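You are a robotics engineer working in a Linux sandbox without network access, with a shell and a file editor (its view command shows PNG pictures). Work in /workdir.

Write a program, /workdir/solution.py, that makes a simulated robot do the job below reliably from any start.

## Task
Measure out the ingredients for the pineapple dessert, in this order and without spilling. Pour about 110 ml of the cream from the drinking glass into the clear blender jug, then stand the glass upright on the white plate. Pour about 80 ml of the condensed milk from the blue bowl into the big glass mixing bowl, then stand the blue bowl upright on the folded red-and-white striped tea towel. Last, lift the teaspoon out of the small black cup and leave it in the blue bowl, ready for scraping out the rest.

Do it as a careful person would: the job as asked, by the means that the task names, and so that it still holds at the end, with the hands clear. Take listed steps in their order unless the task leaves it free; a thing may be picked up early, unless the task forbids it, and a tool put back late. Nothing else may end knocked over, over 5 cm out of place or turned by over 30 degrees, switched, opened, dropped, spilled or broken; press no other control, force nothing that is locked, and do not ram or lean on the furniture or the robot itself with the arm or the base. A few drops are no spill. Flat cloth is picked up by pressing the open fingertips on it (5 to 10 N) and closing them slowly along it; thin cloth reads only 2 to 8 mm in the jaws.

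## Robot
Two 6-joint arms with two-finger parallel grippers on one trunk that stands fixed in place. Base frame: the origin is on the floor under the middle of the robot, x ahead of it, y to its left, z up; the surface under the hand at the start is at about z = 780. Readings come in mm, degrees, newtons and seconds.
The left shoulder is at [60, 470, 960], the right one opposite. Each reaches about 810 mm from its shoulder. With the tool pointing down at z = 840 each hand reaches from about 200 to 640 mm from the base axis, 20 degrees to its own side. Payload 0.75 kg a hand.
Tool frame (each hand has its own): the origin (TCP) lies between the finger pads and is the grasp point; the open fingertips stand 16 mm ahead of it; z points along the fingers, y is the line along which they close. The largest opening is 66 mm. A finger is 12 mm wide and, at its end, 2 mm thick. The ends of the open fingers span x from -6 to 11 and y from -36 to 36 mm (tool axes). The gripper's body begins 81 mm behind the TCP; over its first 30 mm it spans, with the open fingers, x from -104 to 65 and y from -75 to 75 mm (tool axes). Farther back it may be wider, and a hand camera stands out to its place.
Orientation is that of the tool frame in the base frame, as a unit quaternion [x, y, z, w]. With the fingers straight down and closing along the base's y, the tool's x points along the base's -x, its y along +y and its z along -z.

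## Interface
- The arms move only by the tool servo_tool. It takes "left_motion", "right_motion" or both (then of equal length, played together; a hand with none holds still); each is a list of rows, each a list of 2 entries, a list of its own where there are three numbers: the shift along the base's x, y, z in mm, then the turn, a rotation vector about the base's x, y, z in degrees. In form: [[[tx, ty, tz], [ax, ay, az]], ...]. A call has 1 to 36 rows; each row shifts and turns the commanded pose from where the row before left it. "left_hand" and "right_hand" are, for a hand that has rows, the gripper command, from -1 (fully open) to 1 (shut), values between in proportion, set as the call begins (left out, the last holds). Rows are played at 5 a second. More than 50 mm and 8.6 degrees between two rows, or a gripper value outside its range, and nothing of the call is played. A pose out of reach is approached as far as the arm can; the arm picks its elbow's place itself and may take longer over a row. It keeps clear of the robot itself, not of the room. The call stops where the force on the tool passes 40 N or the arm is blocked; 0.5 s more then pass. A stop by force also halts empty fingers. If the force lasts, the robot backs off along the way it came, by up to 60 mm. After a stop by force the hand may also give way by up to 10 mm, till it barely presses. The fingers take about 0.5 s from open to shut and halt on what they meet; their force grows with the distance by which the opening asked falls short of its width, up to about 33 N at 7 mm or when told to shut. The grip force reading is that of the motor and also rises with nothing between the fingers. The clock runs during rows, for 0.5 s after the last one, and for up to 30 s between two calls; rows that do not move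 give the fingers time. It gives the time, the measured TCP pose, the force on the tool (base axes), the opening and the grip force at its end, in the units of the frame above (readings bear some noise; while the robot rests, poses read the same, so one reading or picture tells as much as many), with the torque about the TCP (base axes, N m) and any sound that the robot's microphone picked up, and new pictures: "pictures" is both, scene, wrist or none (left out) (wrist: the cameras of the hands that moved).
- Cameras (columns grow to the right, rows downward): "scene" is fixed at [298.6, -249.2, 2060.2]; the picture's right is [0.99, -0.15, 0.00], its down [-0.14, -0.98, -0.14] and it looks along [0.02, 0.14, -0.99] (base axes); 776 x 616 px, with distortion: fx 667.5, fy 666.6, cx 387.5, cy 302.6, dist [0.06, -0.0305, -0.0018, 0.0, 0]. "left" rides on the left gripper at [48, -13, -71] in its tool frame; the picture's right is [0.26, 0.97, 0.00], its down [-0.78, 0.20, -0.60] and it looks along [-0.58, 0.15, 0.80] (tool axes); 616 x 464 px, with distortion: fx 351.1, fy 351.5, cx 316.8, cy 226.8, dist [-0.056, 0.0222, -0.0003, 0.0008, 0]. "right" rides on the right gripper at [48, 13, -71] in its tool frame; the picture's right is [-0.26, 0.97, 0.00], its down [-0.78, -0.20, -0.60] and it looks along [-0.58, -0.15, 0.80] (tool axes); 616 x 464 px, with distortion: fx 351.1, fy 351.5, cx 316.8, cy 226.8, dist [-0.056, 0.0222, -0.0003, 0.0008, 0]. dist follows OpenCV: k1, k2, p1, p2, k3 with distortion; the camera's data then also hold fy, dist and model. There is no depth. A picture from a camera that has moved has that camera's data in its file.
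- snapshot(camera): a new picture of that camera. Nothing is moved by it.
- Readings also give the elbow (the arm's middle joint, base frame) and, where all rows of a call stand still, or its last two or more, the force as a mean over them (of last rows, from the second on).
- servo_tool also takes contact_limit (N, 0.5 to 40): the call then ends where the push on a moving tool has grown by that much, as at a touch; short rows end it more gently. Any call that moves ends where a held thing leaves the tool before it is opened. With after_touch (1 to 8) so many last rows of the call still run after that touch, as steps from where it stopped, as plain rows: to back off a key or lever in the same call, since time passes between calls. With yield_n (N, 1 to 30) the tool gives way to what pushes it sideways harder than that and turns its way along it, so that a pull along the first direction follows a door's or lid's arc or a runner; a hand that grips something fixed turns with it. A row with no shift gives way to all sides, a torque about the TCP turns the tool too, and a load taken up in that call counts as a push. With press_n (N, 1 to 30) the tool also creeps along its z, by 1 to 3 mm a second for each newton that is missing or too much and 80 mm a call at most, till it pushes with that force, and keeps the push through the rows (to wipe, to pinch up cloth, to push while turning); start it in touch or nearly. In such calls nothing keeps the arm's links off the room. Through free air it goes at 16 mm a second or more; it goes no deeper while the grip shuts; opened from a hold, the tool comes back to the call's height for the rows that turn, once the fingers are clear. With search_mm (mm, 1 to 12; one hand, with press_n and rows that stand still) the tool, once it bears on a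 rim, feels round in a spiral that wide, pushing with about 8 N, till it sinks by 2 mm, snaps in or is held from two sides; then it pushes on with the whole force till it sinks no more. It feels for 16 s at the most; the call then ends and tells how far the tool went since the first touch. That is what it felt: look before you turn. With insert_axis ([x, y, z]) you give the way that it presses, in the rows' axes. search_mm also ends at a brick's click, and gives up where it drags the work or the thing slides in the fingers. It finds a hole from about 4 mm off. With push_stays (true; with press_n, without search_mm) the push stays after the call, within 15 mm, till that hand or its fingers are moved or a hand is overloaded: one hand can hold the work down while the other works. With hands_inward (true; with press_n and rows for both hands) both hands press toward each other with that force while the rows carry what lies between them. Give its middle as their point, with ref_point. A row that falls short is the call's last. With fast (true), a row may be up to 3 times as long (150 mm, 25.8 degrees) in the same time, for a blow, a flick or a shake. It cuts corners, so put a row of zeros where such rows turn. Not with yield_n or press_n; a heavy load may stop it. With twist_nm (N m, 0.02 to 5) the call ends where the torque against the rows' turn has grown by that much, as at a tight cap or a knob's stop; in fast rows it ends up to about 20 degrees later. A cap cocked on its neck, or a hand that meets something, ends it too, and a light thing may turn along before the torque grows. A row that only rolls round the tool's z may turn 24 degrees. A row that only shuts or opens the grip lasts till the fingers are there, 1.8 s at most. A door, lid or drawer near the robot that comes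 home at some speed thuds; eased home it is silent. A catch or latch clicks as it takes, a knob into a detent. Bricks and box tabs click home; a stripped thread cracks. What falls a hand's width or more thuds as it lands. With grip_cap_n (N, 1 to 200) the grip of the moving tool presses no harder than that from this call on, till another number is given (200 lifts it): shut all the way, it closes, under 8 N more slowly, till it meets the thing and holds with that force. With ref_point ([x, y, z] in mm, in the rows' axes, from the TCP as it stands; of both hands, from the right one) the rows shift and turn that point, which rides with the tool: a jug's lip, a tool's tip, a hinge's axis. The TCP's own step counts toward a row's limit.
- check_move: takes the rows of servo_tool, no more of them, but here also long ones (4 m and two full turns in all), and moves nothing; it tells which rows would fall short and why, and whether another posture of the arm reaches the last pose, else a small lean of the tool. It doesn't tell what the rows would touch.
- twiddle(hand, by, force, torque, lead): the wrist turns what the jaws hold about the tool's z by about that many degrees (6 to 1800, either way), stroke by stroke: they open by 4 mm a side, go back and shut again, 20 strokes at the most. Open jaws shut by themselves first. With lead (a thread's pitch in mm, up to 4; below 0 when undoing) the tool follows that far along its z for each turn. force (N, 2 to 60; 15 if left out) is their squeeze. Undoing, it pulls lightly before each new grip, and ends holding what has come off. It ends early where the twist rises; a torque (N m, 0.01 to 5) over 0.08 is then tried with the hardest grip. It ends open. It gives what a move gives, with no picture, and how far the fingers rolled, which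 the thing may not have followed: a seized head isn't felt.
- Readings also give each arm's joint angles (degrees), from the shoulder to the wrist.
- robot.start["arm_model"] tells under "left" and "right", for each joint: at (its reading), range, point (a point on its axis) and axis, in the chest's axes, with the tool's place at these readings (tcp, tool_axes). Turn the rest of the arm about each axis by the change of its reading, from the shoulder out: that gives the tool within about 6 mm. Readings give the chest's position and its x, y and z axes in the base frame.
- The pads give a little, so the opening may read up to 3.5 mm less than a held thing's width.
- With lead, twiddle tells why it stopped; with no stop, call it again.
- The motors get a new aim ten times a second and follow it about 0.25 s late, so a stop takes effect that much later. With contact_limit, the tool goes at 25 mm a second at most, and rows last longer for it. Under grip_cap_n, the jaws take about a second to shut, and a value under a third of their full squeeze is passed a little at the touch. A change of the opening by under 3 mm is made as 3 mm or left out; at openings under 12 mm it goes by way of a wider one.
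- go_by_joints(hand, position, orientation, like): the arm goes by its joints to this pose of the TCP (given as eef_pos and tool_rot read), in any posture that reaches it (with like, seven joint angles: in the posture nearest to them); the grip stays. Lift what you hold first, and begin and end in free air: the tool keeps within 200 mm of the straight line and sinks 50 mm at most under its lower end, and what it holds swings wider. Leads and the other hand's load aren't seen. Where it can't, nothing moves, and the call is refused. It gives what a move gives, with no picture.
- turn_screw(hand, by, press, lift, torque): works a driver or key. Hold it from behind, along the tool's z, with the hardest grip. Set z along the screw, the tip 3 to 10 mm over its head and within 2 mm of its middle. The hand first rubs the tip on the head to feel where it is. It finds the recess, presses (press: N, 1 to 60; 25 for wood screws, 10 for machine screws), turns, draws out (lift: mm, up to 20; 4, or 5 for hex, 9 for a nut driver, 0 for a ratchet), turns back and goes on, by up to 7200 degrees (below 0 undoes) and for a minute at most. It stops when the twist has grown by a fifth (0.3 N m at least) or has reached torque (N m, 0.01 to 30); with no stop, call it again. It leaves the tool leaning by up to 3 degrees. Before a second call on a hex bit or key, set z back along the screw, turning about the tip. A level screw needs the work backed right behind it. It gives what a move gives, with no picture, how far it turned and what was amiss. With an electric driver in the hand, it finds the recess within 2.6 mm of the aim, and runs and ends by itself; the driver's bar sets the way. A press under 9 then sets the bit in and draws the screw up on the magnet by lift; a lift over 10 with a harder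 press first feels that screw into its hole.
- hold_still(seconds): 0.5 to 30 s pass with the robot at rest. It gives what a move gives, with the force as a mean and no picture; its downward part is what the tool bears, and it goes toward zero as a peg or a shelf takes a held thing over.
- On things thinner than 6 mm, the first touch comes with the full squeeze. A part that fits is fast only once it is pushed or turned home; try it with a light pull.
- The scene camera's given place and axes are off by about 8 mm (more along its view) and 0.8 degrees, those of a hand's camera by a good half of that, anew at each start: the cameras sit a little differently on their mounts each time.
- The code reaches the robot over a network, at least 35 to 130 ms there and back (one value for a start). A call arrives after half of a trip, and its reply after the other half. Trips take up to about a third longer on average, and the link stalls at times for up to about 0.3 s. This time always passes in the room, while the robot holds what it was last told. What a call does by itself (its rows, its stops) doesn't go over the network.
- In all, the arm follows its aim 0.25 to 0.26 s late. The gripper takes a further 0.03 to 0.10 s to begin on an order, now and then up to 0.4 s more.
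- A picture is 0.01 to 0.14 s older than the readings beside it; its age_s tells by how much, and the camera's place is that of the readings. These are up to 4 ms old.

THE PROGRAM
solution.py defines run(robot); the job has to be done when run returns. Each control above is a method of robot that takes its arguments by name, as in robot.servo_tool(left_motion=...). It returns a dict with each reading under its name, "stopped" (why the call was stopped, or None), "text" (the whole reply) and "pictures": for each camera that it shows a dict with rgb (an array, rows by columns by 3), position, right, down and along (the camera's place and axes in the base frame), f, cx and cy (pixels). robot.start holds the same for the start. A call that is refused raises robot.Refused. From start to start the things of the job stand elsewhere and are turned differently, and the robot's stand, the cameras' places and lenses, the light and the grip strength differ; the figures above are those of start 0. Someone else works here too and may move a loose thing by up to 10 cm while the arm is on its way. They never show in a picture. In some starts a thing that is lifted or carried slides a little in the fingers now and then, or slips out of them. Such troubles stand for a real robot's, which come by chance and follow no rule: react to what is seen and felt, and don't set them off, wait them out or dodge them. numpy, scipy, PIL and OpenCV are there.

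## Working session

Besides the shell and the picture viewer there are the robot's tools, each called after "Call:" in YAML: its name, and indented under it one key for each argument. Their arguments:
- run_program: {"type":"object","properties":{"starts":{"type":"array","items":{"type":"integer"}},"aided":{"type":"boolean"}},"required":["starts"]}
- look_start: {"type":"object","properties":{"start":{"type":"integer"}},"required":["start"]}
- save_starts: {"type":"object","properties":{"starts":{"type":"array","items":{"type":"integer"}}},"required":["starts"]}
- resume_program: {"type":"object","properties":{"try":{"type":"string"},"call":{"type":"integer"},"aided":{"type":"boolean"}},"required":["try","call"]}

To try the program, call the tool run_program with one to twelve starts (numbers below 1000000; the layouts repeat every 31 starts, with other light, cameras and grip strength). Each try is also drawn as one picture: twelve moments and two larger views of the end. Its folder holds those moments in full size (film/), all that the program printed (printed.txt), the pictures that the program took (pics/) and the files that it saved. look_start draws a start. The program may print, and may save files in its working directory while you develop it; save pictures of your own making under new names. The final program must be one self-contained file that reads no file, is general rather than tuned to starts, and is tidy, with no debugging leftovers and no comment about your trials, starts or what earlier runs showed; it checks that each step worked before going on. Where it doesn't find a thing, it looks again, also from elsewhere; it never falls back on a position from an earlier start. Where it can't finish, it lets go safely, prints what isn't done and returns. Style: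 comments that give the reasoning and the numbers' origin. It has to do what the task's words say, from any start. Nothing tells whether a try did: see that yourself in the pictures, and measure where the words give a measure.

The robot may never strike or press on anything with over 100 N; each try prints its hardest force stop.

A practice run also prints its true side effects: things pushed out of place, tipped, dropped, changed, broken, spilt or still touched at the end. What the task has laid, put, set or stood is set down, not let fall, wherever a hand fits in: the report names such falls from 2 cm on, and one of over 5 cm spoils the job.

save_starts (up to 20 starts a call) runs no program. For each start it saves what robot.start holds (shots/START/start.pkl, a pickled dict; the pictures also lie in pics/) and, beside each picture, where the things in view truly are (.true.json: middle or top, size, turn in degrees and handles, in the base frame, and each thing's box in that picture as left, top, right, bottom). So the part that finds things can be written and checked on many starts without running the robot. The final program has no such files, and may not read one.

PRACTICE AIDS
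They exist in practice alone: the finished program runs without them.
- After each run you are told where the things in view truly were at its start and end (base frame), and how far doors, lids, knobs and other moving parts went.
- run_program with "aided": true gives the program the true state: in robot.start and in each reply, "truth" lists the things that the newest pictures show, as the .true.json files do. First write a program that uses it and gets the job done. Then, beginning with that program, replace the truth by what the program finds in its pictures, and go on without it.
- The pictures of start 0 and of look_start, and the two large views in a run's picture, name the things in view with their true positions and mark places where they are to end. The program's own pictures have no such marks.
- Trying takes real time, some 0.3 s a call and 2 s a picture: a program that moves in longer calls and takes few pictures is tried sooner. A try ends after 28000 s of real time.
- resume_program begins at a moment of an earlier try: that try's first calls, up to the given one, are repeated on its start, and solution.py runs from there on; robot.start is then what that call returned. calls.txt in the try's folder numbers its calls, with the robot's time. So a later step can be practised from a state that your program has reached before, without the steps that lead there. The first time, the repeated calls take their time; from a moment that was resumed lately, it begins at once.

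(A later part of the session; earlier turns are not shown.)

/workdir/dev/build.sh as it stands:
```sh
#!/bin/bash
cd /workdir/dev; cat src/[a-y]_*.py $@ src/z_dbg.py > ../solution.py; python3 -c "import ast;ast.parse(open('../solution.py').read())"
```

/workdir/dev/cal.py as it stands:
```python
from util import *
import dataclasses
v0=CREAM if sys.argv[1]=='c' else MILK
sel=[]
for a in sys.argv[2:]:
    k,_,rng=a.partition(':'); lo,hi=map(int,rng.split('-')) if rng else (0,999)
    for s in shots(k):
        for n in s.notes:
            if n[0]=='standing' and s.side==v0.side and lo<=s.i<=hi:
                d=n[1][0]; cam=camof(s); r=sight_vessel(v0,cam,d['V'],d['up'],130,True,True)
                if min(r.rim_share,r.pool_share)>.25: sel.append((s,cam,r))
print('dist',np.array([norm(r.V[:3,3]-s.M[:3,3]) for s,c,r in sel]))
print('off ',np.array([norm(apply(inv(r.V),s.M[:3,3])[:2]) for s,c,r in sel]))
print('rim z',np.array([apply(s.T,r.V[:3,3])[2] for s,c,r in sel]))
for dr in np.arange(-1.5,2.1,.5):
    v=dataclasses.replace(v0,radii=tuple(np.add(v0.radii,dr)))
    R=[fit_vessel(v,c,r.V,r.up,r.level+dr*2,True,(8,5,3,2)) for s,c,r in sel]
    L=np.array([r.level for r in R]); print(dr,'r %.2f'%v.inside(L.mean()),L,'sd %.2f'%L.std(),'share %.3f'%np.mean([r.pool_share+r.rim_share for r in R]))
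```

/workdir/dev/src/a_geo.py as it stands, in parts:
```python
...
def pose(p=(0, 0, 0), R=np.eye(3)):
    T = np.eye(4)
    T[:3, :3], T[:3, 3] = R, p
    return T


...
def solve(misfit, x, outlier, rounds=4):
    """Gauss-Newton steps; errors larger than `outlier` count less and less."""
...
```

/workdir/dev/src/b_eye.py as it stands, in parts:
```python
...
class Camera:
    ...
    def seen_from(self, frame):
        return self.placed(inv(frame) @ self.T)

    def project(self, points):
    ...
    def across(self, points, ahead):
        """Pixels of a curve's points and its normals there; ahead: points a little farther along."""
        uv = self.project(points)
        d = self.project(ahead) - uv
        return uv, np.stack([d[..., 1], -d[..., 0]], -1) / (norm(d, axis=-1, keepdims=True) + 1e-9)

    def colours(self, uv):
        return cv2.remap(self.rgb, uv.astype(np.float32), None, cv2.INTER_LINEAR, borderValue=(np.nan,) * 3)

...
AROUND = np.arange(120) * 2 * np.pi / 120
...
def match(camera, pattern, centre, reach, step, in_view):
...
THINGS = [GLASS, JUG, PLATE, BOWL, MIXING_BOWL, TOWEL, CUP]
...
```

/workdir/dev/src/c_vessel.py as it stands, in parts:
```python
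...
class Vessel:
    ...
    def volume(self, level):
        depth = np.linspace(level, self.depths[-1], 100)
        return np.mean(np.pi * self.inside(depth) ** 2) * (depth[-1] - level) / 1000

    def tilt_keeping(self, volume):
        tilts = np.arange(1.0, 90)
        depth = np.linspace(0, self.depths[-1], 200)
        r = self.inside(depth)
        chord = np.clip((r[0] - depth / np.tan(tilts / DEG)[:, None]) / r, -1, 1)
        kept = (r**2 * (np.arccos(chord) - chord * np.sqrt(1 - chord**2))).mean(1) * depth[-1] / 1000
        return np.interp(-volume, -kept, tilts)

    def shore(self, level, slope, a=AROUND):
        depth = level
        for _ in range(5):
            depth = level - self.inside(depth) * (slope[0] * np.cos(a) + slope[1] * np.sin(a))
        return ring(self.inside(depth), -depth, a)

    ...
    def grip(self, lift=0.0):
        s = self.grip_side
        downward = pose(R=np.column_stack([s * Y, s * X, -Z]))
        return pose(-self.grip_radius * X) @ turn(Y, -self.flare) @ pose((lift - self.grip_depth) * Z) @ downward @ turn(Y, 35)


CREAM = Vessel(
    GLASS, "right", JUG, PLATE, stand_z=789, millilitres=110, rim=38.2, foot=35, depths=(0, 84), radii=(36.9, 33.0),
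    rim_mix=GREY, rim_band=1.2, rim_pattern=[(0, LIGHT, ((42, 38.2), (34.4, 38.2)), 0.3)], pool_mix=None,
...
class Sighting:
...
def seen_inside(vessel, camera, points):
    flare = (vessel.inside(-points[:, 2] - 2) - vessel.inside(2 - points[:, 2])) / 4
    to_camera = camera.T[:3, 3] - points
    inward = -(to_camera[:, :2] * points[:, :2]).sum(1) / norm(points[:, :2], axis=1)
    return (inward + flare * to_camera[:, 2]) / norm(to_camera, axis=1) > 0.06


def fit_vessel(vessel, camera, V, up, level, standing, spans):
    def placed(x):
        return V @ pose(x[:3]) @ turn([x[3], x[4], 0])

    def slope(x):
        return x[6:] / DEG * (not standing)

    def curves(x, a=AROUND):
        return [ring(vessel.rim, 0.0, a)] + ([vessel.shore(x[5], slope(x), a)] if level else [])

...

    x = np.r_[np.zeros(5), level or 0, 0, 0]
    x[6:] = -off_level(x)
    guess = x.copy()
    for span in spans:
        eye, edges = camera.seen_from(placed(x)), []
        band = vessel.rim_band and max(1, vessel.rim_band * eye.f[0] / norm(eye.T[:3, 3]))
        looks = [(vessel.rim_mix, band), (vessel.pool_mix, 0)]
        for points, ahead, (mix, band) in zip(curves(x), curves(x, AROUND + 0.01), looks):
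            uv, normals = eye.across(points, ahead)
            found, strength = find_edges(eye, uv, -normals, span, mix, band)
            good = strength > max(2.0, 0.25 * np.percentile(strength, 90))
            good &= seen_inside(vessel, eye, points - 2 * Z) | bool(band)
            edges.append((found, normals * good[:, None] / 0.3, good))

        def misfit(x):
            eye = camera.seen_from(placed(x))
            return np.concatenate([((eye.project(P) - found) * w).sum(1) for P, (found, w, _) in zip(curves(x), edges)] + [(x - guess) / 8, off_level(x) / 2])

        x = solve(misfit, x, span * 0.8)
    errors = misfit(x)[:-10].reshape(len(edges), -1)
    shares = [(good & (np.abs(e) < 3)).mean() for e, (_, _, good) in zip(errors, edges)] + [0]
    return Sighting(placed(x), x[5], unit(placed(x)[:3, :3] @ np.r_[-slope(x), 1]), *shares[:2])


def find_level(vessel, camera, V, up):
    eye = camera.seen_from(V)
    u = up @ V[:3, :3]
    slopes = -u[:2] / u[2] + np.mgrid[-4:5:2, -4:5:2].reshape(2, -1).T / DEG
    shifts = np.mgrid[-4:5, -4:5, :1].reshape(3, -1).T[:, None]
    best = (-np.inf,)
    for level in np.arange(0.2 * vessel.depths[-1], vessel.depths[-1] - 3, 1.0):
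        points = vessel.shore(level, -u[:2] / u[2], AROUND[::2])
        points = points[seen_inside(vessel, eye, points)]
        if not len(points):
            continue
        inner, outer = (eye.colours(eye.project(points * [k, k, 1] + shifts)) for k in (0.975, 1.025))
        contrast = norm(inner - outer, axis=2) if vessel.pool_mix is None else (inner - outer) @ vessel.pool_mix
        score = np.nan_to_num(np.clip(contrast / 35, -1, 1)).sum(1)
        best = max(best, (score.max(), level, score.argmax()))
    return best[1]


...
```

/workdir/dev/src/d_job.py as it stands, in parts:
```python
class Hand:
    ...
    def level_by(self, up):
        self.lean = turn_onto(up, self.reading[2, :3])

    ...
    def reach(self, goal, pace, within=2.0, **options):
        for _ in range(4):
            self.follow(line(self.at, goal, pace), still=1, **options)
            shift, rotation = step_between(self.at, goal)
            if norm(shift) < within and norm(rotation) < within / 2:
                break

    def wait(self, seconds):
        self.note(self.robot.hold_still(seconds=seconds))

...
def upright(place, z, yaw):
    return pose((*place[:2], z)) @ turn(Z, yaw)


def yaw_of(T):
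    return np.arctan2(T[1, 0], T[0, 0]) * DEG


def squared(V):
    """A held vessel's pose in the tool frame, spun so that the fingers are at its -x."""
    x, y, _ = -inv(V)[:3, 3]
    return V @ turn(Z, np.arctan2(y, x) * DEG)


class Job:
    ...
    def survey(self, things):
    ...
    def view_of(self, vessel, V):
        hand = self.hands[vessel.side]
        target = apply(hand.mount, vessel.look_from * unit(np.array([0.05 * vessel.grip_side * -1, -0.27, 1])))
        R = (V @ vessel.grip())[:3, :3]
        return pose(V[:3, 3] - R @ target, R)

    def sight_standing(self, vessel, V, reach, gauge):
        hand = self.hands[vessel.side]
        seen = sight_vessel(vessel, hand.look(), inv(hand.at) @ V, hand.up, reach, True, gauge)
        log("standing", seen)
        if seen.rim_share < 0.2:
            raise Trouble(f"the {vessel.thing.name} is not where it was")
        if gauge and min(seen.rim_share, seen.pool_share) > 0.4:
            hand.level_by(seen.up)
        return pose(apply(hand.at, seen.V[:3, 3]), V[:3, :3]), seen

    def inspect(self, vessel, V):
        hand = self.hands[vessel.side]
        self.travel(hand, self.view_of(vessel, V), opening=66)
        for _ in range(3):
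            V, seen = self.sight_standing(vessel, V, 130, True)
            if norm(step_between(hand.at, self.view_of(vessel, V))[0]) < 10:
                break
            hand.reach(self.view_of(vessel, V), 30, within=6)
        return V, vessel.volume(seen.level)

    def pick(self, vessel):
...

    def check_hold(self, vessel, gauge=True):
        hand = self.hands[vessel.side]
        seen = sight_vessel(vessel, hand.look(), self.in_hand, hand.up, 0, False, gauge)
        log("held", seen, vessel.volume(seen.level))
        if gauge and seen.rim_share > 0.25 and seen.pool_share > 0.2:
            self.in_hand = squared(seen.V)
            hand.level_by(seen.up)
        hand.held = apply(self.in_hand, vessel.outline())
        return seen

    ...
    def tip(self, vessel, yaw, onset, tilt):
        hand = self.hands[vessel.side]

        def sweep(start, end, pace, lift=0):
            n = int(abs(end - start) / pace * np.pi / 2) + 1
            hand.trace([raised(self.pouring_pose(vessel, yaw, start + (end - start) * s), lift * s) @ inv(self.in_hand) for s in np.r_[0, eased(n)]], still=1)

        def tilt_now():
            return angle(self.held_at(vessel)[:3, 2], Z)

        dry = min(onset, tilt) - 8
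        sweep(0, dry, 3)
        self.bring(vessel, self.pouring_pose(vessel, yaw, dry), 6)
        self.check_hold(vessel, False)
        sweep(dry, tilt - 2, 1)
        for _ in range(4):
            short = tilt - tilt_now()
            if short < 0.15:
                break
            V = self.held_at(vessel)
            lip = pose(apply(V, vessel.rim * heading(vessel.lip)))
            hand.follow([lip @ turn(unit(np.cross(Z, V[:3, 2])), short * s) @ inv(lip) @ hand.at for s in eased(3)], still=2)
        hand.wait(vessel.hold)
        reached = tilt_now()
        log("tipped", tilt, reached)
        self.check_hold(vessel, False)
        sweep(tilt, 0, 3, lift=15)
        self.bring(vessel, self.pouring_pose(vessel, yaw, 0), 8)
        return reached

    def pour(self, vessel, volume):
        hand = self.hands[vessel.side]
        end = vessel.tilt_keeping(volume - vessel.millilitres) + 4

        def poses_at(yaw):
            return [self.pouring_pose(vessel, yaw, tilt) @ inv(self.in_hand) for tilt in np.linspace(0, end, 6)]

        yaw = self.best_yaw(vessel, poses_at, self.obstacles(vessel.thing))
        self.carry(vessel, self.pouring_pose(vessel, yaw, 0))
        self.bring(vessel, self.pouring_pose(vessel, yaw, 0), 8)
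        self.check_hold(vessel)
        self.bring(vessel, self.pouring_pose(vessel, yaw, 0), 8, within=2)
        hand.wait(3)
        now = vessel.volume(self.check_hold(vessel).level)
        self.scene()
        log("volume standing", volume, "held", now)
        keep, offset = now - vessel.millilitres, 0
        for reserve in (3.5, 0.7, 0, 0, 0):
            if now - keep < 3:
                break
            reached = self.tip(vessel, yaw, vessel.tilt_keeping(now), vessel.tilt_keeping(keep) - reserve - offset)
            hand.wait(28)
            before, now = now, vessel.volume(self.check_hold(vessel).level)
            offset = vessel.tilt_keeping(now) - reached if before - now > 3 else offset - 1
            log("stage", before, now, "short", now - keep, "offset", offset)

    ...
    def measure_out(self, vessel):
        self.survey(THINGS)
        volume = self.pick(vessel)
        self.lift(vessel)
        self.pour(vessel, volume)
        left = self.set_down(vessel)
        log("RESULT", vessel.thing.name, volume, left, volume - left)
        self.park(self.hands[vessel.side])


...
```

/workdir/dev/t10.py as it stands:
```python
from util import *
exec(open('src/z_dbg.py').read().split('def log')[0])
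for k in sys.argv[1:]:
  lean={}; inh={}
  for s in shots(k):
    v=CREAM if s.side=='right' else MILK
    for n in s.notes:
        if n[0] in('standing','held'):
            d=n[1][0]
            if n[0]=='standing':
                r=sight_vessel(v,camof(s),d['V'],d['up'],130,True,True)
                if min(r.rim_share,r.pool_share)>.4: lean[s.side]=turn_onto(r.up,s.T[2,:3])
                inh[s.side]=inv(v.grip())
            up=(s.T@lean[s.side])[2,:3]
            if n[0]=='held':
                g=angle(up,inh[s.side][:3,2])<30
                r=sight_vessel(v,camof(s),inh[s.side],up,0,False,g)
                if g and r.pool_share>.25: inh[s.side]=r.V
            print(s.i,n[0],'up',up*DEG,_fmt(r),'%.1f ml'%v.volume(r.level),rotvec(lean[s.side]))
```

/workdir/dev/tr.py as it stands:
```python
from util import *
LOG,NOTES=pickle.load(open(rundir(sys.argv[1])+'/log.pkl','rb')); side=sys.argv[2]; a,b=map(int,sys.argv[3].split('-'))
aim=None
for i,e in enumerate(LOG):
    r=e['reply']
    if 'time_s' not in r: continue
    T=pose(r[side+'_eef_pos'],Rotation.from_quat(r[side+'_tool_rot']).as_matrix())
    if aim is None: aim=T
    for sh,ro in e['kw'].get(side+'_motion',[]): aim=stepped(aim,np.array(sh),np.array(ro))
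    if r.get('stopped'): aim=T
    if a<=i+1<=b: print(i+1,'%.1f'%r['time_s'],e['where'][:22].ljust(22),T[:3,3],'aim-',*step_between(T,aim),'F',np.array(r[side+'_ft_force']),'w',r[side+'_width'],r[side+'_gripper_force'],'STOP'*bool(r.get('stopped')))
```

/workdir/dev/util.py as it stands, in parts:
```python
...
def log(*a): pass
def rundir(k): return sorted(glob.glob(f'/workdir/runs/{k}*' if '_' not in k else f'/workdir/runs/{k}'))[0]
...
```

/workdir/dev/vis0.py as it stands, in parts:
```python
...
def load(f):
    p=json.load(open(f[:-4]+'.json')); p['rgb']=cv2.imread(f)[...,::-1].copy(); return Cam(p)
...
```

```bash
cd /workdir/dev; python3 - <<'E'
p='src/c_vessel.py'; s=open(p).read()
s=s.replace("radii=(36.9, 33.0)","radii=(37.0, 35.0)")
a=s.index("def find_level"); 
s=s[:a]+'''def find_shore(vessel, camera, V, up, levels):
    eye = camera.seen_from(V)
    u = up @ V[:3, :3]
    shifts = np.mgrid[-6:7, -6:7, :1].reshape(3, -1).T[:, None]
    best = (-np.inf, levels[0], np.zeros(3))
    for level in np.arange(max(levels[0], 10), min(levels[1], vessel.depths[-1] - 2)):
        points = vessel.shore(level, -u[:2] / u[2], AROUND[::2])
        points = points[seen_inside(vessel, eye, points)]
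        if not len(points):
            continue
        core, inner, outer = (eye.colours(eye.project(points * [k, k, 1] + shifts)) for k in (0.8, 0.975, 1.025))
        contrast = norm(inner - outer, axis=2) if vessel.pool_mix is None else (inner - outer) @ vessel.pool_mix
        uneven = np.nan_to_num(norm(inner - core, axis=2)) - 10
        score = np.nan_to_num(np.clip(contrast / 30, -1, 1) - np.clip(uneven / 30, 0, 1)).sum(1)
        best = max(best, (score.max(), level, shifts[score.argmax(), 0]), key=lambda b: b[0])
    return best[1:]


def sight_vessel(vessel, camera, V, up, standing, levels=None):
    eye, centre = camera.seen_from(V), np.zeros(3)
    if standing:
        centre, _ = max((match(eye, vessel.thing.pattern, z * Z, 130, 2, 1) for z in range(-12, 13, 3)), key=lambda m: m[1])
    centre, _ = max((match(eye, vessel.rim_pattern, centre + z * Z, 14, 1, 1) for z in range(-12, 13, 2)), key=lambda m: m[1])
    fits = [fit_vessel(vessel, camera, guess, up, None, standing, (10, 5, 3)) for guess in (V, V @ pose(centre))]
    seen = max(fits, key=lambda fit: fit.rim_share)
    if levels is None:
        return seen
    level, shift = find_shore(vessel, camera, seen.V, up, levels)
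    return fit_vessel(vessel, camera, seen.V, up, level, standing, (8, 5, 3, 2), shift)
'''
s=s.replace("def fit_vessel(vessel, camera, V, up, level, standing, spans):","def fit_vessel(vessel, camera, V, up, level, standing, spans, shift=0):")
s=s.replace('''        for points, ahead, (mix, band) in zip(curves(x), curves(x, AROUND + 0.01), looks):
            uv, normals = eye.across(points, ahead)
''','''        for points, ahead, (mix, band), moved in zip(curves(x), curves(x, AROUND + 0.01), looks, (0, shift)):
            uv, normals = eye.across(points + moved, ahead + moved)
''')
s=s.replace('''        x = solve(misfit, x, span * 0.8)
''','''        x, shift = solve(misfit, solve(misfit, x, span * 4, 2), span * 0.8), 0
''')
open(p,'w').write(s)
p='src/d_job.py'; s=open(p).read()
s=s.replace("hand.up, reach, True, gauge)","hand.up, True, (0, 99) if gauge else None)")
s=s.replace("hand.up, 0, False, gauge)","hand.up, False, (0, 99) if gauge else None)")
s=s.replace('''            self.in_hand = squared(seen.V)
            hand.level_by(seen.up)
''','''            self.in_hand = squared(seen.V)
''').replace("seen.rim_share > 0.25 and seen.pool_share > 0.2","seen.rim_share > 0.2 and seen.pool_share > 0.25")
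s=s.replace('''        self.check_hold(vessel, False)
        sweep(dry''','''        sweep(dry''')
s=s.replace('''            offset = vessel.tilt_keeping(now) - reached if before - now > 3 else offset - 1
''','''            offset = np.clip(vessel.tilt_keeping(now) - reached if before - now > 3 else offset - 2, -9, 9)
''')
open(p,'w').write(s)
E
sed -i "s/d\['up'\],130,True,True)/d['up'],True,(0,99))/; s/up,0,False,g)/up,False,(0,99) if g else None)/" t10.py cal.py
python3 t10.py 012 013 | grep -v "lev 0.00" | cut -c1-150 | head -32
cat > x_cal.py <<'E'


_set_down = Job.set_down
def _more(self, vessel):
    left = _set_down(self, vessel)
    hand = self.hands[vessel.side]; V = upright(self.places[vessel.thing.name], self.places[vessel.thing.name][2], yaw_of(hand.at @ inv(vessel.grip())))
    T = self.view_of(vessel, V)
    for d in ((0, 0, 0), (-30, 0, 70), (25, 20, -25), (0, -15, -45)):
        hand.reach(pose(d) @ T, 30, within=20); hand.wait(1)
        V, _ = self.sight_standing(vessel, V, 130, True)
    return left
Job.set_down = _more
E
./build.sh x_cal.py
```

```text
7 standing up [ 29.9  -0.6 -48.9] p [-7.3  7.1 81.7] ax [ 29.9  -0.6 -48.9] lev 39.31 up [ 29.9  -0.6 -48.9] share 0.97 0.81 177.3 ml [-0.3 -2.9 -0.1]
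9 standing up [ 31.1   0.9 -48.1] p [ -7.6 -12.1  89.3] ax [ 31.1   0.9 -48.1] lev 39.83 up [ 31.1   0.9 -48.1] share 0.88 0.53 175.2 ml [-0.7 -3.8 -0
12 standing up [ 32.8   1.  -47. ] p [-31.8  33.1  33.9] ax [ 32.8   1.  -47. ] lev 39.30 up [ 32.8   1.  -47. ] share 0.61 0.46 177.3 ml [-1.  -2.9 -
17 standing up [ 33.3  -1.  -46.6] p [-11.   36.4  16.9] ax [ 33.3  -1.  -46.6] lev 39.30 up [ 33.3  -1.  -46.6] share 0.70 0.53 177.3 ml [-0.9 -2.7 -
20 standing up [ 33.5  -0.8 -46.5] p [ 6.3 36.4 -8.3] ax [ 33.5  -0.8 -46.5] lev 39.36 up [ 33.5  -0.8 -46.5] share 0.46 0.65 177.1 ml [-1.1 -2.4 -0.8
22 held up [ 33.6  -0.7 -46.4] p [ 5.9 33.2 -9.9] ax [ 34.5  -3.8 -45.6] lev 38.87 up [ 31.2   2.5 -48. ] share 0.31 0.48 179.1 ml [-1.1 -2.4 -0.8]
24 held up [ 36.2  -8.5 -43.6] p [ 6.3 34.4 -9.9] ax [ 36.2  -0.3 -44.4] lev 37.71 up [ 32.1  -4.2 -47.3] share 0.37 0.39 183.8 ml [-1.1 -2.4 -0.8]
26 held up [ 40.2  -6.  -40.4] p [ 5.3 33.9 -9.4] ax [ 33.7  -1.8 -46.3] lev 38.34 up [ 39.2  -3.  -41.7] share 0.37 0.38 181.2 ml [-1.1 -2.4 -0.8]
32 held up [ 41.5  -5.4 -39.1] p [ 4.9 34.1 -9.5] ax [ 32.5  -1.  -47.2] lev 39.23 up [ 41.1  -1.9 -39.9] share 0.29 0.48 177.6 ml [-1.1 -2.4 -0.8]
36 held up [ 34.3  -5.9 -45.5] p [ 5.1 34.2 -9.3] ax [ 33.   -0.6 -46.8] lev 38.75 up [ 32.7  -2.1 -47. ] share 0.34 0.43 179.6 ml [-1.1 -2.4 -0.8]
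49 held up [ 36.6  -4.7 -43.9] p [ 5.  34.  -9.3] ax [ 31.6  -1.6 -47.7] lev 63.98 up [ 36.6  -3.9 -43.9] share 0.25 0.44 78.1 ml [-1.1 -2.4 -0.8]
61 held up [ 34.4  -6.1 -45.4] p [ 5.2 34.  -9.1] ax [ 31.2  -2.2 -48. ] lev 71.57 up [ 35.   -5.  -45.1] share 0.28 0.45 48.2 ml [-1.1 -2.4 -0.8]
66 held up [ 32.5  -6.2 -46.8] p [ 7.5 34.3 -9.4] ax [ 36.9  -3.3 -43.7] lev 5.20 up [ 37.2   9.4 -42.5] share 0.23 0.39 319.8 ml [-1.1 -2.4 -0.8]
68 held up [ 29.5  -6.1 -48.8] p [ 5.5 33.9 -9.3] ax [ 31.   -2.7 -48.1] lev 70.96 up [ 31.5  -6.4 -47.4] share 0.28 0.42 50.6 ml [-1.1 -2.4 -0.8]
7 standing up [ 29.8  -0.7 -48.9] p [-6.9  6.9 81.8] ax [ 29.8  -0.7 -48.9] lev 39.24 up [ 29.8  -0.7 -48.9] share 0.98 0.79 177.5 ml [-0.3 -2.9 -0.1]
9 standing up [ 31.1   0.8 -48.1] p [ -7.9 -11.6  89.1] ax [ 31.1   0.8 -48.1] lev 39.80 up [ 31.1   0.8 -48.1] share 0.89 0.53 175.3 ml [-0.7 -3.8 -0
12 standing up [ 32.7   0.8 -47.1] p [-32.6  33.1  34. ] ax [ 32.7   0.8 -47.1] lev 39.31 up [ 32.7   0.8 -47.1] share 0.61 0.45 177.3 ml [-0.9 -2.9 -
15 standing up [ 33.3  -0.6 -46.6] p [-12.8  38.7  15.3] ax [ 33.3  -0.6 -46.6] lev 39.29 up [ 33.3  -0.6 -46.6] share 0.68 0.48 177.4 ml [-1.  -2.7 -
17 standing up [ 33.3  -0.3 -46.6] p [ 5.9 36.7 -6.3] ax [ 33.3  -0.3 -46.6] lev 39.37 up [ 33.3  -0.3 -46.6] share 0.47 0.62 177.0 ml [-1.1 -2.5 -0.8
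19 held up [ 33.5  -0.5 -46.5] p [ 6.5 34.6 -9. ] ax [ 36.1  -1.1 -44.5] lev 39.07 up [ 26.3   0.8 -50.9] share 0.32 0.32 178.3 ml [-1.1 -2.5 -0.8]
21 held up [ 40.8  -5.3 -39.8] p [ 6.5 34.6 -9. ] ax [ 36.2  -1.2 -44.4] lev 37.86 up [ 38.1  -0.6 -42.8] share 0.34 0.42 183.2 ml [-1.1 -2.5 -0.8]
23 held up [ 45.6  -8.9 -33.5] p [ 6.2 34.6 -9. ] ax [ 35.3  -1.1 -45.1] lev 37.62 up [ 44.9  -4.8 -35.3] share 0.33 0.38 184.2 ml [-1.1 -2.5 -0.8]
29 held up [ 44.3 -13.1 -33.9] p [ 6.  34.1 -8.4] ax [ 35.4  -3.3 -45. ] lev 35.95 up [ 43.8  -2.  -36.9] share 0.26 0.47 191.0 ml [-1.1 -2.5 -0.8]
32 held up [ 44.3 -13.1 -33.9] p [ 6.2 34.1 -8.4] ax [ 35.7  -3.3 -44.7] lev 35.85 up [ 43.4  -1.6 -37.4] share 0.25 0.47 191.5 ml [-1.1 -2.5 -0.8]
46 held up [ 44.6 -12.4 -33.7] p [ 5.3 34.1 -8.3] ax [ 32.7  -3.  -46.9] lev 81.67 up [ 46.7 -11.7 -31.1] share 0.25 0.33 9.0 ml [-1.1 -2.5 -0.8]
58 held up [ 44.8 -12.2 -33.6] p [ 4.1 33.9 -8.1] ax [ 28.3  -2.9 -49.7] lev 28.62 up [ 53.2  -0.8 -21.2] share 0.27 0.08 221.2 ml [-1.1 -2.5 -0.8]
73 held up [ 44.4 -12.3 -34. ] p [ 6.  34.1 -8. ] ax [ 34.  -4. -46.] lev 18.19 up [ 52.3   9.3 -21.6] share 0.25 0.09 264.8 ml [-1.1 -2.5 -0.8]
87 held up [ 44.4 -12.4 -34. ] p [ 7.6 35.5 -9.2] ax [ 36.6   0.1 -44. ] lev 30.81 up [ 41.6  -0.7 -39.4] share 0.25 0.07 212.2 ml [-1.1 -2.5 -0.8]
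103 held up [ 44.5 -12.7 -33.8] p [ 1.9 34.5  9.4] ax [ -2.1   1.2 -57.2] lev 72.71 up [ 37.3 -24.2 -36.1] share 0.22 0.13 43.8 ml [-1.1 -2.5 -0.8]
109 held up [ 44.3 -12.7 -34.1] p [  9.6  37.7 -10.7] ax [ 36.4   4.9 -43.9] lev 59.96 up [ 34.2 -29.4 -35.4] share 0.14 0.13 94.0 ml [-1.1 -2.5 -0.8]
111 held up [ 44.4 -12.9 -33.8] p [ 5.3 35.3 -4.8] ax [ 25.4  -3.1 -51.2] lev 74.94 up [56.3 -7.5 -7.4] share 0.13 0.26 35.1 ml [-1.1 -2.5 -0.8]
120 standing up [ 41.6 -12.3 -37.4] p [-24.7  68.   77.5] ax [ 44.6  29.  -21.4] lev 60.57 up [ 44.6  29.  -21.4] share 0.36 0.07 91.6 ml [-1.1 -2.5 -
```

```bash
cd /workdir/dev; python3 - <<'E'
p='src/d_job.py'; s=open(p).read()
s=s.replace('''    def check_hold(self, vessel, gauge=True):''','''    def check_hold(self, vessel, gauge=True, fallen=6):''')
s=s.replace("hand.up, False, (0, 99) if gauge else None)","hand.up, False, (self.level - 6, self.level + fallen) if gauge else None)")
s=s.replace('''        return V, vessel.volume(seen.level)
''','''        self.level = seen.level
        return V, vessel.volume(seen.level)
''')
s=s.replace("hand.up, True, (0, 99) if gauge else None)","hand.up, True, ((self.level - 10, self.level + 10) if self.level else (0, 99)) if gauge else None)")
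s=s.replace('''            before, now = now, vessel.volume(self.check_hold(vessel).level)
''','''            self.level = self.check_hold(vessel, fallen=45).level
            before, now = now, vessel.volume(self.level)
''')
s=s.replace('''        self.survey(THINGS)
''','''        self.level = None
        self.survey(THINGS)
''')
open(p,'w').write(s)
p='src/c_vessel.py'; s=open(p).read()
s=s.replace("radii=(37.0, 35.0)","radii=(37.3, 34.6)")
open(p,'w').write(s)
E
./build.sh x_cal.py
```

```text
(no output)
```

Call:
run_program:
  starts: [3,4]
  aided: true

```text
start 3: the program ran to its end; ended at 41 s after 27 calls; force stops 0; side effects: spilled 5 ml or g; something was spilt; picture: runs/014_start3/film.png
truly, at the start (base frame, mm): drinking glass middle [484.0, -286.0, 826.0], turned 7.0 degrees; blender jug middle [430.0, -110.0, 891.0], turned -90.0 degrees; side plate middle [287.0, -421.0, 790.0], turned -5.0 degrees; blue bowl middle [460.0, 60.0, 811.0], turned -90.0 degrees; glass mixing bowl middle [470.0, 289.0, 830.0], turned 87.0 degrees; folded tea towel middle [290.0, 50.0, 788.0], turned -90.0 degrees; teaspoon middle [592.0, 74.0, 834.0], turned -75.0 degrees; filler cap middle [320.0, 650.0, 801.0], turned -90.0 degrees; blender lid middle [320.0, 650.0, 792.0], turned -90.0 degrees
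truly, at the end (base frame, mm): drinking glass middle [440.0, -292.0, 826.0], turned 9.0 degrees; blender jug middle [430.0, -110.0, 891.0], turned -90.0 degrees; side plate middle [287.0, -421.0, 790.0], turned -5.0 degrees; blue bowl middle [460.0, 60.0, 811.0], turned -90.0 degrees; glass mixing bowl middle [470.0, 289.0, 830.0], turned 87.0 degrees; folded tea towel middle [290.0, 50.0, 788.0], turned -90.0 degrees; teaspoon middle [592.0, 74.0, 834.0], turned -75.0 degrees; blender speed dial middle [607.0, -141.0, 857.0], turned to 0.0 degrees (shut 0.0, open 135.0); blender base middle [695.0, -141.0, 857.0], turned -90.0 degrees; filler cap middle [320.0, 650.0, 801.0], turned -90.0 degrees; jug safety pin middle [733.0, -141.0, 919.0], slid to -0.0 (shut 0.0, open 5.0); blender lid middle [320.0, 650.0, 792.0], turned -90.0 degrees; kitchen scale tare button middle [504.0, 665.0, 799.0], slid to -0.0 (shut 0.0, open 2.0); small black cup middle [598.0, 45.0, 808.0], turned -90.0 degrees; whisk middle [610.0, 585.0, 807.0], turned 2.0 degrees
truly, parts that move: kitchen scale tare button slides from 0 (shut) to 2 (open) mm: -0 at the start, -0 to -0 on the way, -0 at the end; blender speed dial turns from 0 (shut) to 135 (open) degrees: 0 at the start, 0 to 0 on the way, 0 at the end; jug safety pin slides from 0 (shut) to 5 (open) mm: -0 at the start, -0 to -0 on the way, -0 at the end; pulse button slides from 0 (shut) to 3 (open) mm: -0 at the start, -0 to -0 on the way, -0 at the end
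6
#9 standing p [ -8.3 -12.7  88.8] ax [ 32.    0.6 -47.5] lev 39.70 up [ 32.    0.6 -47.5] share 0.88 0.52
#9 yaw 20 48.00
#12 standing p [-30.4  31.7  32.6] ax [ 33.7   0.4 -46.3] lev 39.18 up [ 33.7   0.4 -46.3] share 0.62 0.47
#12 miss 55 7.43 [ 490.5 -291.5  877.6]
#16 standing p [-10.9  39.5  14. ] ax [ 34.4   0.3 -45.8] lev 0.00 up [ 34.4   0.3 -45.8] share 0.68 0.00
#16 miss 30 3.32 [ 492.  -292.   878.1]
#19 standing p [ 5.7 36.3 -7.3] ax [ 33.9  -0.2 -46.2] lev 0.00 up [ 33.9  -0.2 -46.2] share 0.50 0.00
#19 miss 0 1.10 [ 492.1 -291.9  877.6]
#21 held p [ 5.5 33.7 -8.9] ax [ 34.4  -2.7 -45.7] lev 38.66 up [ 31.2   3.  -48. ] share 0.35 0.44 177.80
#24 held p [ 6.1 34.2 -9.4] ax [ 35.7  -1.4 -44.8] lev 38.74 up [ 30.6  -0.3 -48.5] share 0.34 0.40 177.48
#27 held p [ 5.5 33.5 -8.8] ax [ 34.5  -3.5 -45.6] lev 38.43 up [ 33.5   3.4 -46.4] share 0.32 0.47 178.74
#27 yaw -15 47.63
#27 carry 38.27 [[ 489.7 -294.4 1125. ] [ 405.  -102.6 1125. ] [ 405.  -102.6 1125. ]]
#28 STOPPED stopped in row 8 (right hand): the held thing left the tool; the commanded pose is now the measured one
Traceback (most recent call last):
  File "solution.py", line 901, in run
    try: _run(_Proxy(robot))
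         ~~~~^^^^^^^^^^^^^^^
  File "solution.py", line 858, in run
    job.measure_out(vessel)
    ~~~~~~~~~~~~~~~^^^^^^^^
  File "solution.py", line 847, in measure_out
    self.pour(vessel, volume)
    ~~~~~~~~~^^^^^^^^^^^^^^^^
  File "solution.py", line 793, in pour
    self.carry(vessel, self.pouring_pose(vessel, yaw, 0))
    ~~~~~~~~~~^^^^^^^^^^^^^^^^^^^^^^^^^^^^^^^^^^^^^^^^^^^
  File "solution.py", line 740, in carry
    self.bring(vessel, corner, 16, within=12)
    ~~~~~~~~~~^^^^^^^^^^^^^^^^^^^^^^^^^^^^^^^
  File "solution.py", line 723, in bring
    self.hands[vessel.side].reach(V @ inv(self.in_hand), pace, within)
    ~~~~~~~~~~~~~~~~~~~~~~~~~~~~~^^^^^^^^^^^^^^^^^^^^^^^^^^^^^^^^^^^^^
  File "solution.py", line 540, in reach
    self.follow(line(self.at, goal, pace), still=1, **options)
    ~~~~~~~~~~~^^^^^^^^^^^^^^^^^^^^^^^^^^^^^^^^^^^^^^^^^^^^^^^
  File "solution.py", line 532, in follow
    self.play(line(self.aim, aims[0], 35) + aims[1:], **options)
    ~~~~~~~~~^^^^^^^^^^^^^^^^^^^^^^^^^^^^^^^^^^^^^^^^^^^^^^^^^^^
  File "solution.py", line 526, in play
    raise kind(f"the {self.side} arm stopped: {reply['stopped']}")
<run_path>.Dropped: the right arm stopped: stopped in row 8 (right hand): the held thing left the tool; the commanded pose is now the measured one

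start 4: the program ran to its end; ended at 507 s after 191 calls; force stops 0; side effects: none; picture: runs/014_start4/film.png
truly, at the start (base frame, mm): drinking glass middle [590.0, -276.0, 826.0], turned 130.0 degrees; blender jug middle [410.0, -106.0, 891.0], turned 176.0 degrees; side plate middle [301.0, -337.0, 790.0], turned 2.0 degrees; blue bowl middle [460.0, 110.0, 811.0], turned -90.0 degrees; glass mixing bowl middle [460.0, 310.0, 830.0], turned -90.0 degrees; folded tea towel middle [290.0, 100.0, 788.0], turned -90.0 degrees; teaspoon middle [592.0, 124.0, 834.0], turned -75.0 degrees; filler cap middle [320.0, 700.0, 801.0], turned -90.0 degrees; blender lid middle [320.0, 700.0, 792.0], turned -90.0 degrees
truly, at the end (base frame, mm): drinking glass middle [287.0, -325.0, 832.0], turned 176.0 degrees; blender jug middle [410.0, -106.0, 891.0], turned 176.0 degrees; side plate middle [301.0, -337.0, 790.0], turned 2.0 degrees; blue bowl middle [294.0, 88.0, 827.0], turned -113.0 degrees; glass mixing bowl middle [460.0, 310.0, 830.0], turned -90.0 degrees; folded tea towel middle [290.0, 100.0, 788.0], turned -90.0 degrees; teaspoon middle [592.0, 124.0, 834.0], turned -75.0 degrees; filler cap middle [320.0, 700.0, 801.0], turned -90.0 degrees; blender lid middle [320.0, 700.0, 792.0], turned -90.0 degrees; kitchen scale tare button middle [504.0, 715.0, 799.0], slid to -0.0 (shut 0.0, open 2.0); whisk middle [610.0, 635.0, 807.0], turned 2.0 degrees
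truly, parts that move: kitchen scale tare button slides from 0 (shut) to 2 (open) mm: -0 at the start, -0 to -0 on the way, -0 at the end; blender speed dial turns from 0 (shut) to 135 (open) degrees: 0 at the start, 0 to 0 on the way, 0 at the end; jug safety pin slides from 0 (shut) to 5 (open) mm: -0 at the start, -0 to -0 on the way, -0 at the end; pulse button slides from 0 (shut) to 3 (open) mm: -0 at the start, -0 to -0 on the way, -0 at the end
d 228.26
#115 tipped 24.45 24.74
#116 held p [-4.2 59.3  9.6] ax [ 30.7  19.2 -44.4] lev 0.00 up [ 30.7  19.2 -44.4] share 0.38 0.00 456.69
#120 held p [-4.2 58.1  9.9] ax [ 27.8  20.  -46. ] lev 24.03 up [ 30.5  21.  -43.7] share 0.43 0.38 198.72
#120 stage 228.26 198.72 short 50.46 offset -2.23
#126 tipped 29.49 29.73
#127 held p [-3.9 58.7 10.6] ax [ 28.1  19.7 -45.9] lev 0.00 up [ 28.1  19.7 -45.9] share 0.36 0.00 456.69
#131 held p [-4.2 57.7  9.5] ax [ 27.6  19.9 -46.1] lev 27.38 up [ 27.8  21.3 -45.3] share 0.42 0.38 169.59
#131 stage 198.72 169.59 short 21.33 offset -4.12
#136 tipped 32.08 32.21
#137 held p [-3.7 59.8 13.1] ax [ 28.1  19.1 -46.1] lev 0.00 up [ 28.1  19.1 -46.1] share 0.37 0.00 456.69
#141 held p [-3.6 58.9 13. ] ax [ 25.8  19.8 -47.2] lev 29.42 up [ 27.9  21.4 -45.2] share 0.44 0.35 152.79
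#141 stage 169.59 152.79 short 4.53 offset -4.75
#146 tipped 32.71 32.93
#147 held p [-3.3 59.2 13.2] ax [ 25.9  19.5 -47.2] lev 0.00 up [ 25.9  19.5 -47.2] share 0.38 0.00 456.69
#151 held p [-3.2 60.  14.9] ax [ 26.   19.4 -47.2] lev 31.48 up [ 26.7  20.8 -46.2] share 0.43 0.35 136.56
#151 stage 152.79 136.56 short -11.70 offset -3.65
#151 yaw -60 44.39
#151 carry 47.91 [[ 392.3  342.  1012.7] [ 288.4   97.6 1012.7] [288.4  97.6 919. ]]
#156 held p [-3.4 58.8 12.5] ax [ 25.7  20.1 -47.1] lev 31.37 up [ 26.   21.5 -46.3] share 0.44 0.35 137.38
#158 held p [-3.4 59.3 13.6] ax [ 25.7  19.8 -47.2] lev 31.43 up [ 25.8  21.7 -46.3] share 0.43 0.33 136.89
#160 down 11.68 5.40 0.20
#161 down 9.17 4.40 0.30
#162 down 6.57 5.50 0.40
#163 down 4.27 4.70 0.20
#164 down 1.59 5.10 0.40
#165 down -1.11 4.90 0.50
#166 down -2.90 4.80 -0.10
#167 down -4.05 5.50 -1.20
#168 down -5.49 7.00 -2.10
#169 down -5.39 13.50 -4.40
#170 down -4.92 15.80 -7.00
#174 travel 59.79
#176 standing p [-44.9   7.5 165.2] ax [ 30.2  19.9 -44.5] lev 31.09 up [ 30.2  19.9 -44.5] share 0.97 0.75
#178 standing p [-44.   -1.2 165.8] ax [ 31.1  19.6 -43.9] lev 31.00 up [ 31.1  19.6 -43.9] share 0.93 0.78
#181 standing p [-42.    6.4 159.8] ax [ 31.6  18.6 -44. ] lev 31.05 up [ 31.6  18.6 -44. ] share 0.93 0.76
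#184 standing p [-67.9  -1.5 233.1] ax [ 31.   19.4 -44.1] lev 30.94 up [ 31.   19.4 -44.1] share 0.99 0.74
#187 standing p [-62.7  14.5 136.5] ax [ 30.2  20.2 -44.3] lev 31.16 up [ 30.2  20.2 -44.3] share 0.95 0.73
#190 standing p [-16.3   5.  132.7] ax [ 30.8  20.3 -43.8] lev 31.35 up [ 30.8  20.3 -43.8] share 0.71 0.75
#190 RESULT blue bowl 227.45 140.24 87.22
#190 travel 60.00
```

```bash
cd /workdir/runs; ls -la --time-style=full-iso 014*/printed.txt
```

```text
-rw-r--r-- 1 agent agent 2997 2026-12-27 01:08:33.984216218 +0000 014_start3/printed.txt
-rw-r--r-- 1 agent agent 7221 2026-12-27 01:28:25.512259768 +0000 014_start4/printed.txt
```

```bash
cd /workdir/dev; python3 tr.py 014_start3 right 17-29; python3 - <<'E'
from util import *
LOG,NOTES=pickle.load(open(rundir('014_start3')+'/log.pkl','rb'))
e=LOG[27]; print(np.array(e['kw']['right_motion'])[:10].reshape(-1,6)); print(e['reply']['text'])
E
ls ../runs/014_start3/film; cat ../runs/014_start3/calls.txt | tail -8
```

```text
17 27.6 play<follow<reach<pick [ 458.9 -304.4  871.2] aim- [ 2.6 -0.  -1.2] [ 0.8 -0.1 -0.2] F [2.  1.1 5. ] w 33.0 0.0 
18 28.6 play<follow<reach<pick [ 458.2 -304.7  868.3] aim- [ 1.6  0.  -1.4] [ 0.7  0.  -0.2] F [3.3 0.6 5. ] w 33.0 0.1 
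20 30.9 play<pick<measure_out  [ 458.1 -304.8  868.1] aim- [ 1.7  0.1 -1.2] [ 1.  -0.2  0.2] F [-0.3  0.   6.8] w 6.9 33.4 
22 33.5 play<follow<reach<brin [ 451.8 -306.   886.5] aim- [ 7.5  1.5 16.9] [ 1.5 -2.4 -0.1] F [-5.4 -0.1 -8.5] w 6.9 32.6 
23 35.0 play<follow<reach<brin [ 457.7 -304.8  899.2] aim- [ 7.4  1.6 22.3] [ 1.6 -3.2  0.1] F [  0.1   0.9 -12.8] w 6.9 32.6 
25 36.6 play<follow<reach<brin [ 459.8 -304.2  906.4] aim- [ 4.9  1.1 19. ] [ 1.6 -2.9 -0.2] F [19.7  1.4 -6.9] w 6.9 32.5 
26 37.5 play<follow<reach<brin [ 457.5 -304.8  903.3] aim- [ 4.7  1.1 18.8] [ 1.6 -2.9 -0.2] F [18.6  2.  -7.4] w 6.9 33.0 
28 40.6 play<follow<reach<brin [ 459.3 -302.5  963.6] aim- [0. 0. 0.] [0. 0. 0.] F [-2.3  0.7 -1.2] w 0.0 26.4 STOP
[[-0.   0.1  1.2 -0.   0.  -0.1]
 [-0.   0.2  3.5 -0.   0.  -0.3]
 [-0.1  0.3  5.8 -0.   0.1 -0.5]
 [-0.1  0.4  8.  -0.   0.1 -0.6]
 [-0.1  0.4  9.9 -0.   0.1 -0.8]
 [-0.1  0.5 11.7 -0.1  0.1 -0.9]
 [-0.1  0.6 13.2 -0.1  0.1 -1. ]
 [-0.1  0.6 14.4 -0.1  0.2 -1.1]
 [-0.1  0.7 15.2 -0.1  0.2 -1.2]
 [-0.1  0.7 15.8 -0.1  0.2 -1.2]]
time_s: 40.6
left_eef_pos: [284.5, 628.0, 1117.4]
left_tool_rot: [-0.299, 0.954, 0.0, -0.001]
left_ft_force: [-4.2, -2.1, -4.4]
left_wrist_torque: [0.17, -0.26, -0.03]
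left_width: 66.0
left_gripper_force: 0.0
left_joint angles: [-35.1, -15.1, 0.0, 95.1, 0.0, 100.1, -0.3]
left_elbow: [43.2, 458.0, 1264.8]
right_eef_pos: [459.3, -302.5, 963.6]
right_tool_rot: [0.576, 0.737, 0.199, -0.291]
right_ft_force: [-2.3, 0.7, -1.2]
right_wrist_torque: [0.01, -0.23, -0.18]
right_width: 0.0
right_gripper_force: 26.4
right_joint angles: [5.4, 20.4, 0.0, 90.4, 40.7, 82.1, 70.8]
right_elbow: [220.0, -454.9, 1220.0]
right joints allow a turn about the tool's z of: [100.0, -240.0]
chest position: [-0.0, -0.0, 960.1]
chest axes: [[1.0, 0.0, 0.0], [0.0, 1.0, 0.0], [0.0, 0.0, 1.0]]
stopped in row 8 (right hand): the held thing left the tool; the commanded pose is now the measured one
00_0s.png
01_6s.png
02_6s.png
03_6s.png
04_16s.png
05_21s.png
06_21s.png
07_28s.png
08_33s.png
09_41s.png
10_41s.png
11_41s.png
20 30.9 s snapshot
21 33.5 s servo_tool
22 35.0 s servo_tool
23 35.1 s snapshot
24 36.6 s servo_tool
25 37.5 s servo_tool
26 37.6 s snapshot
27 40.6 s servo_tool
```

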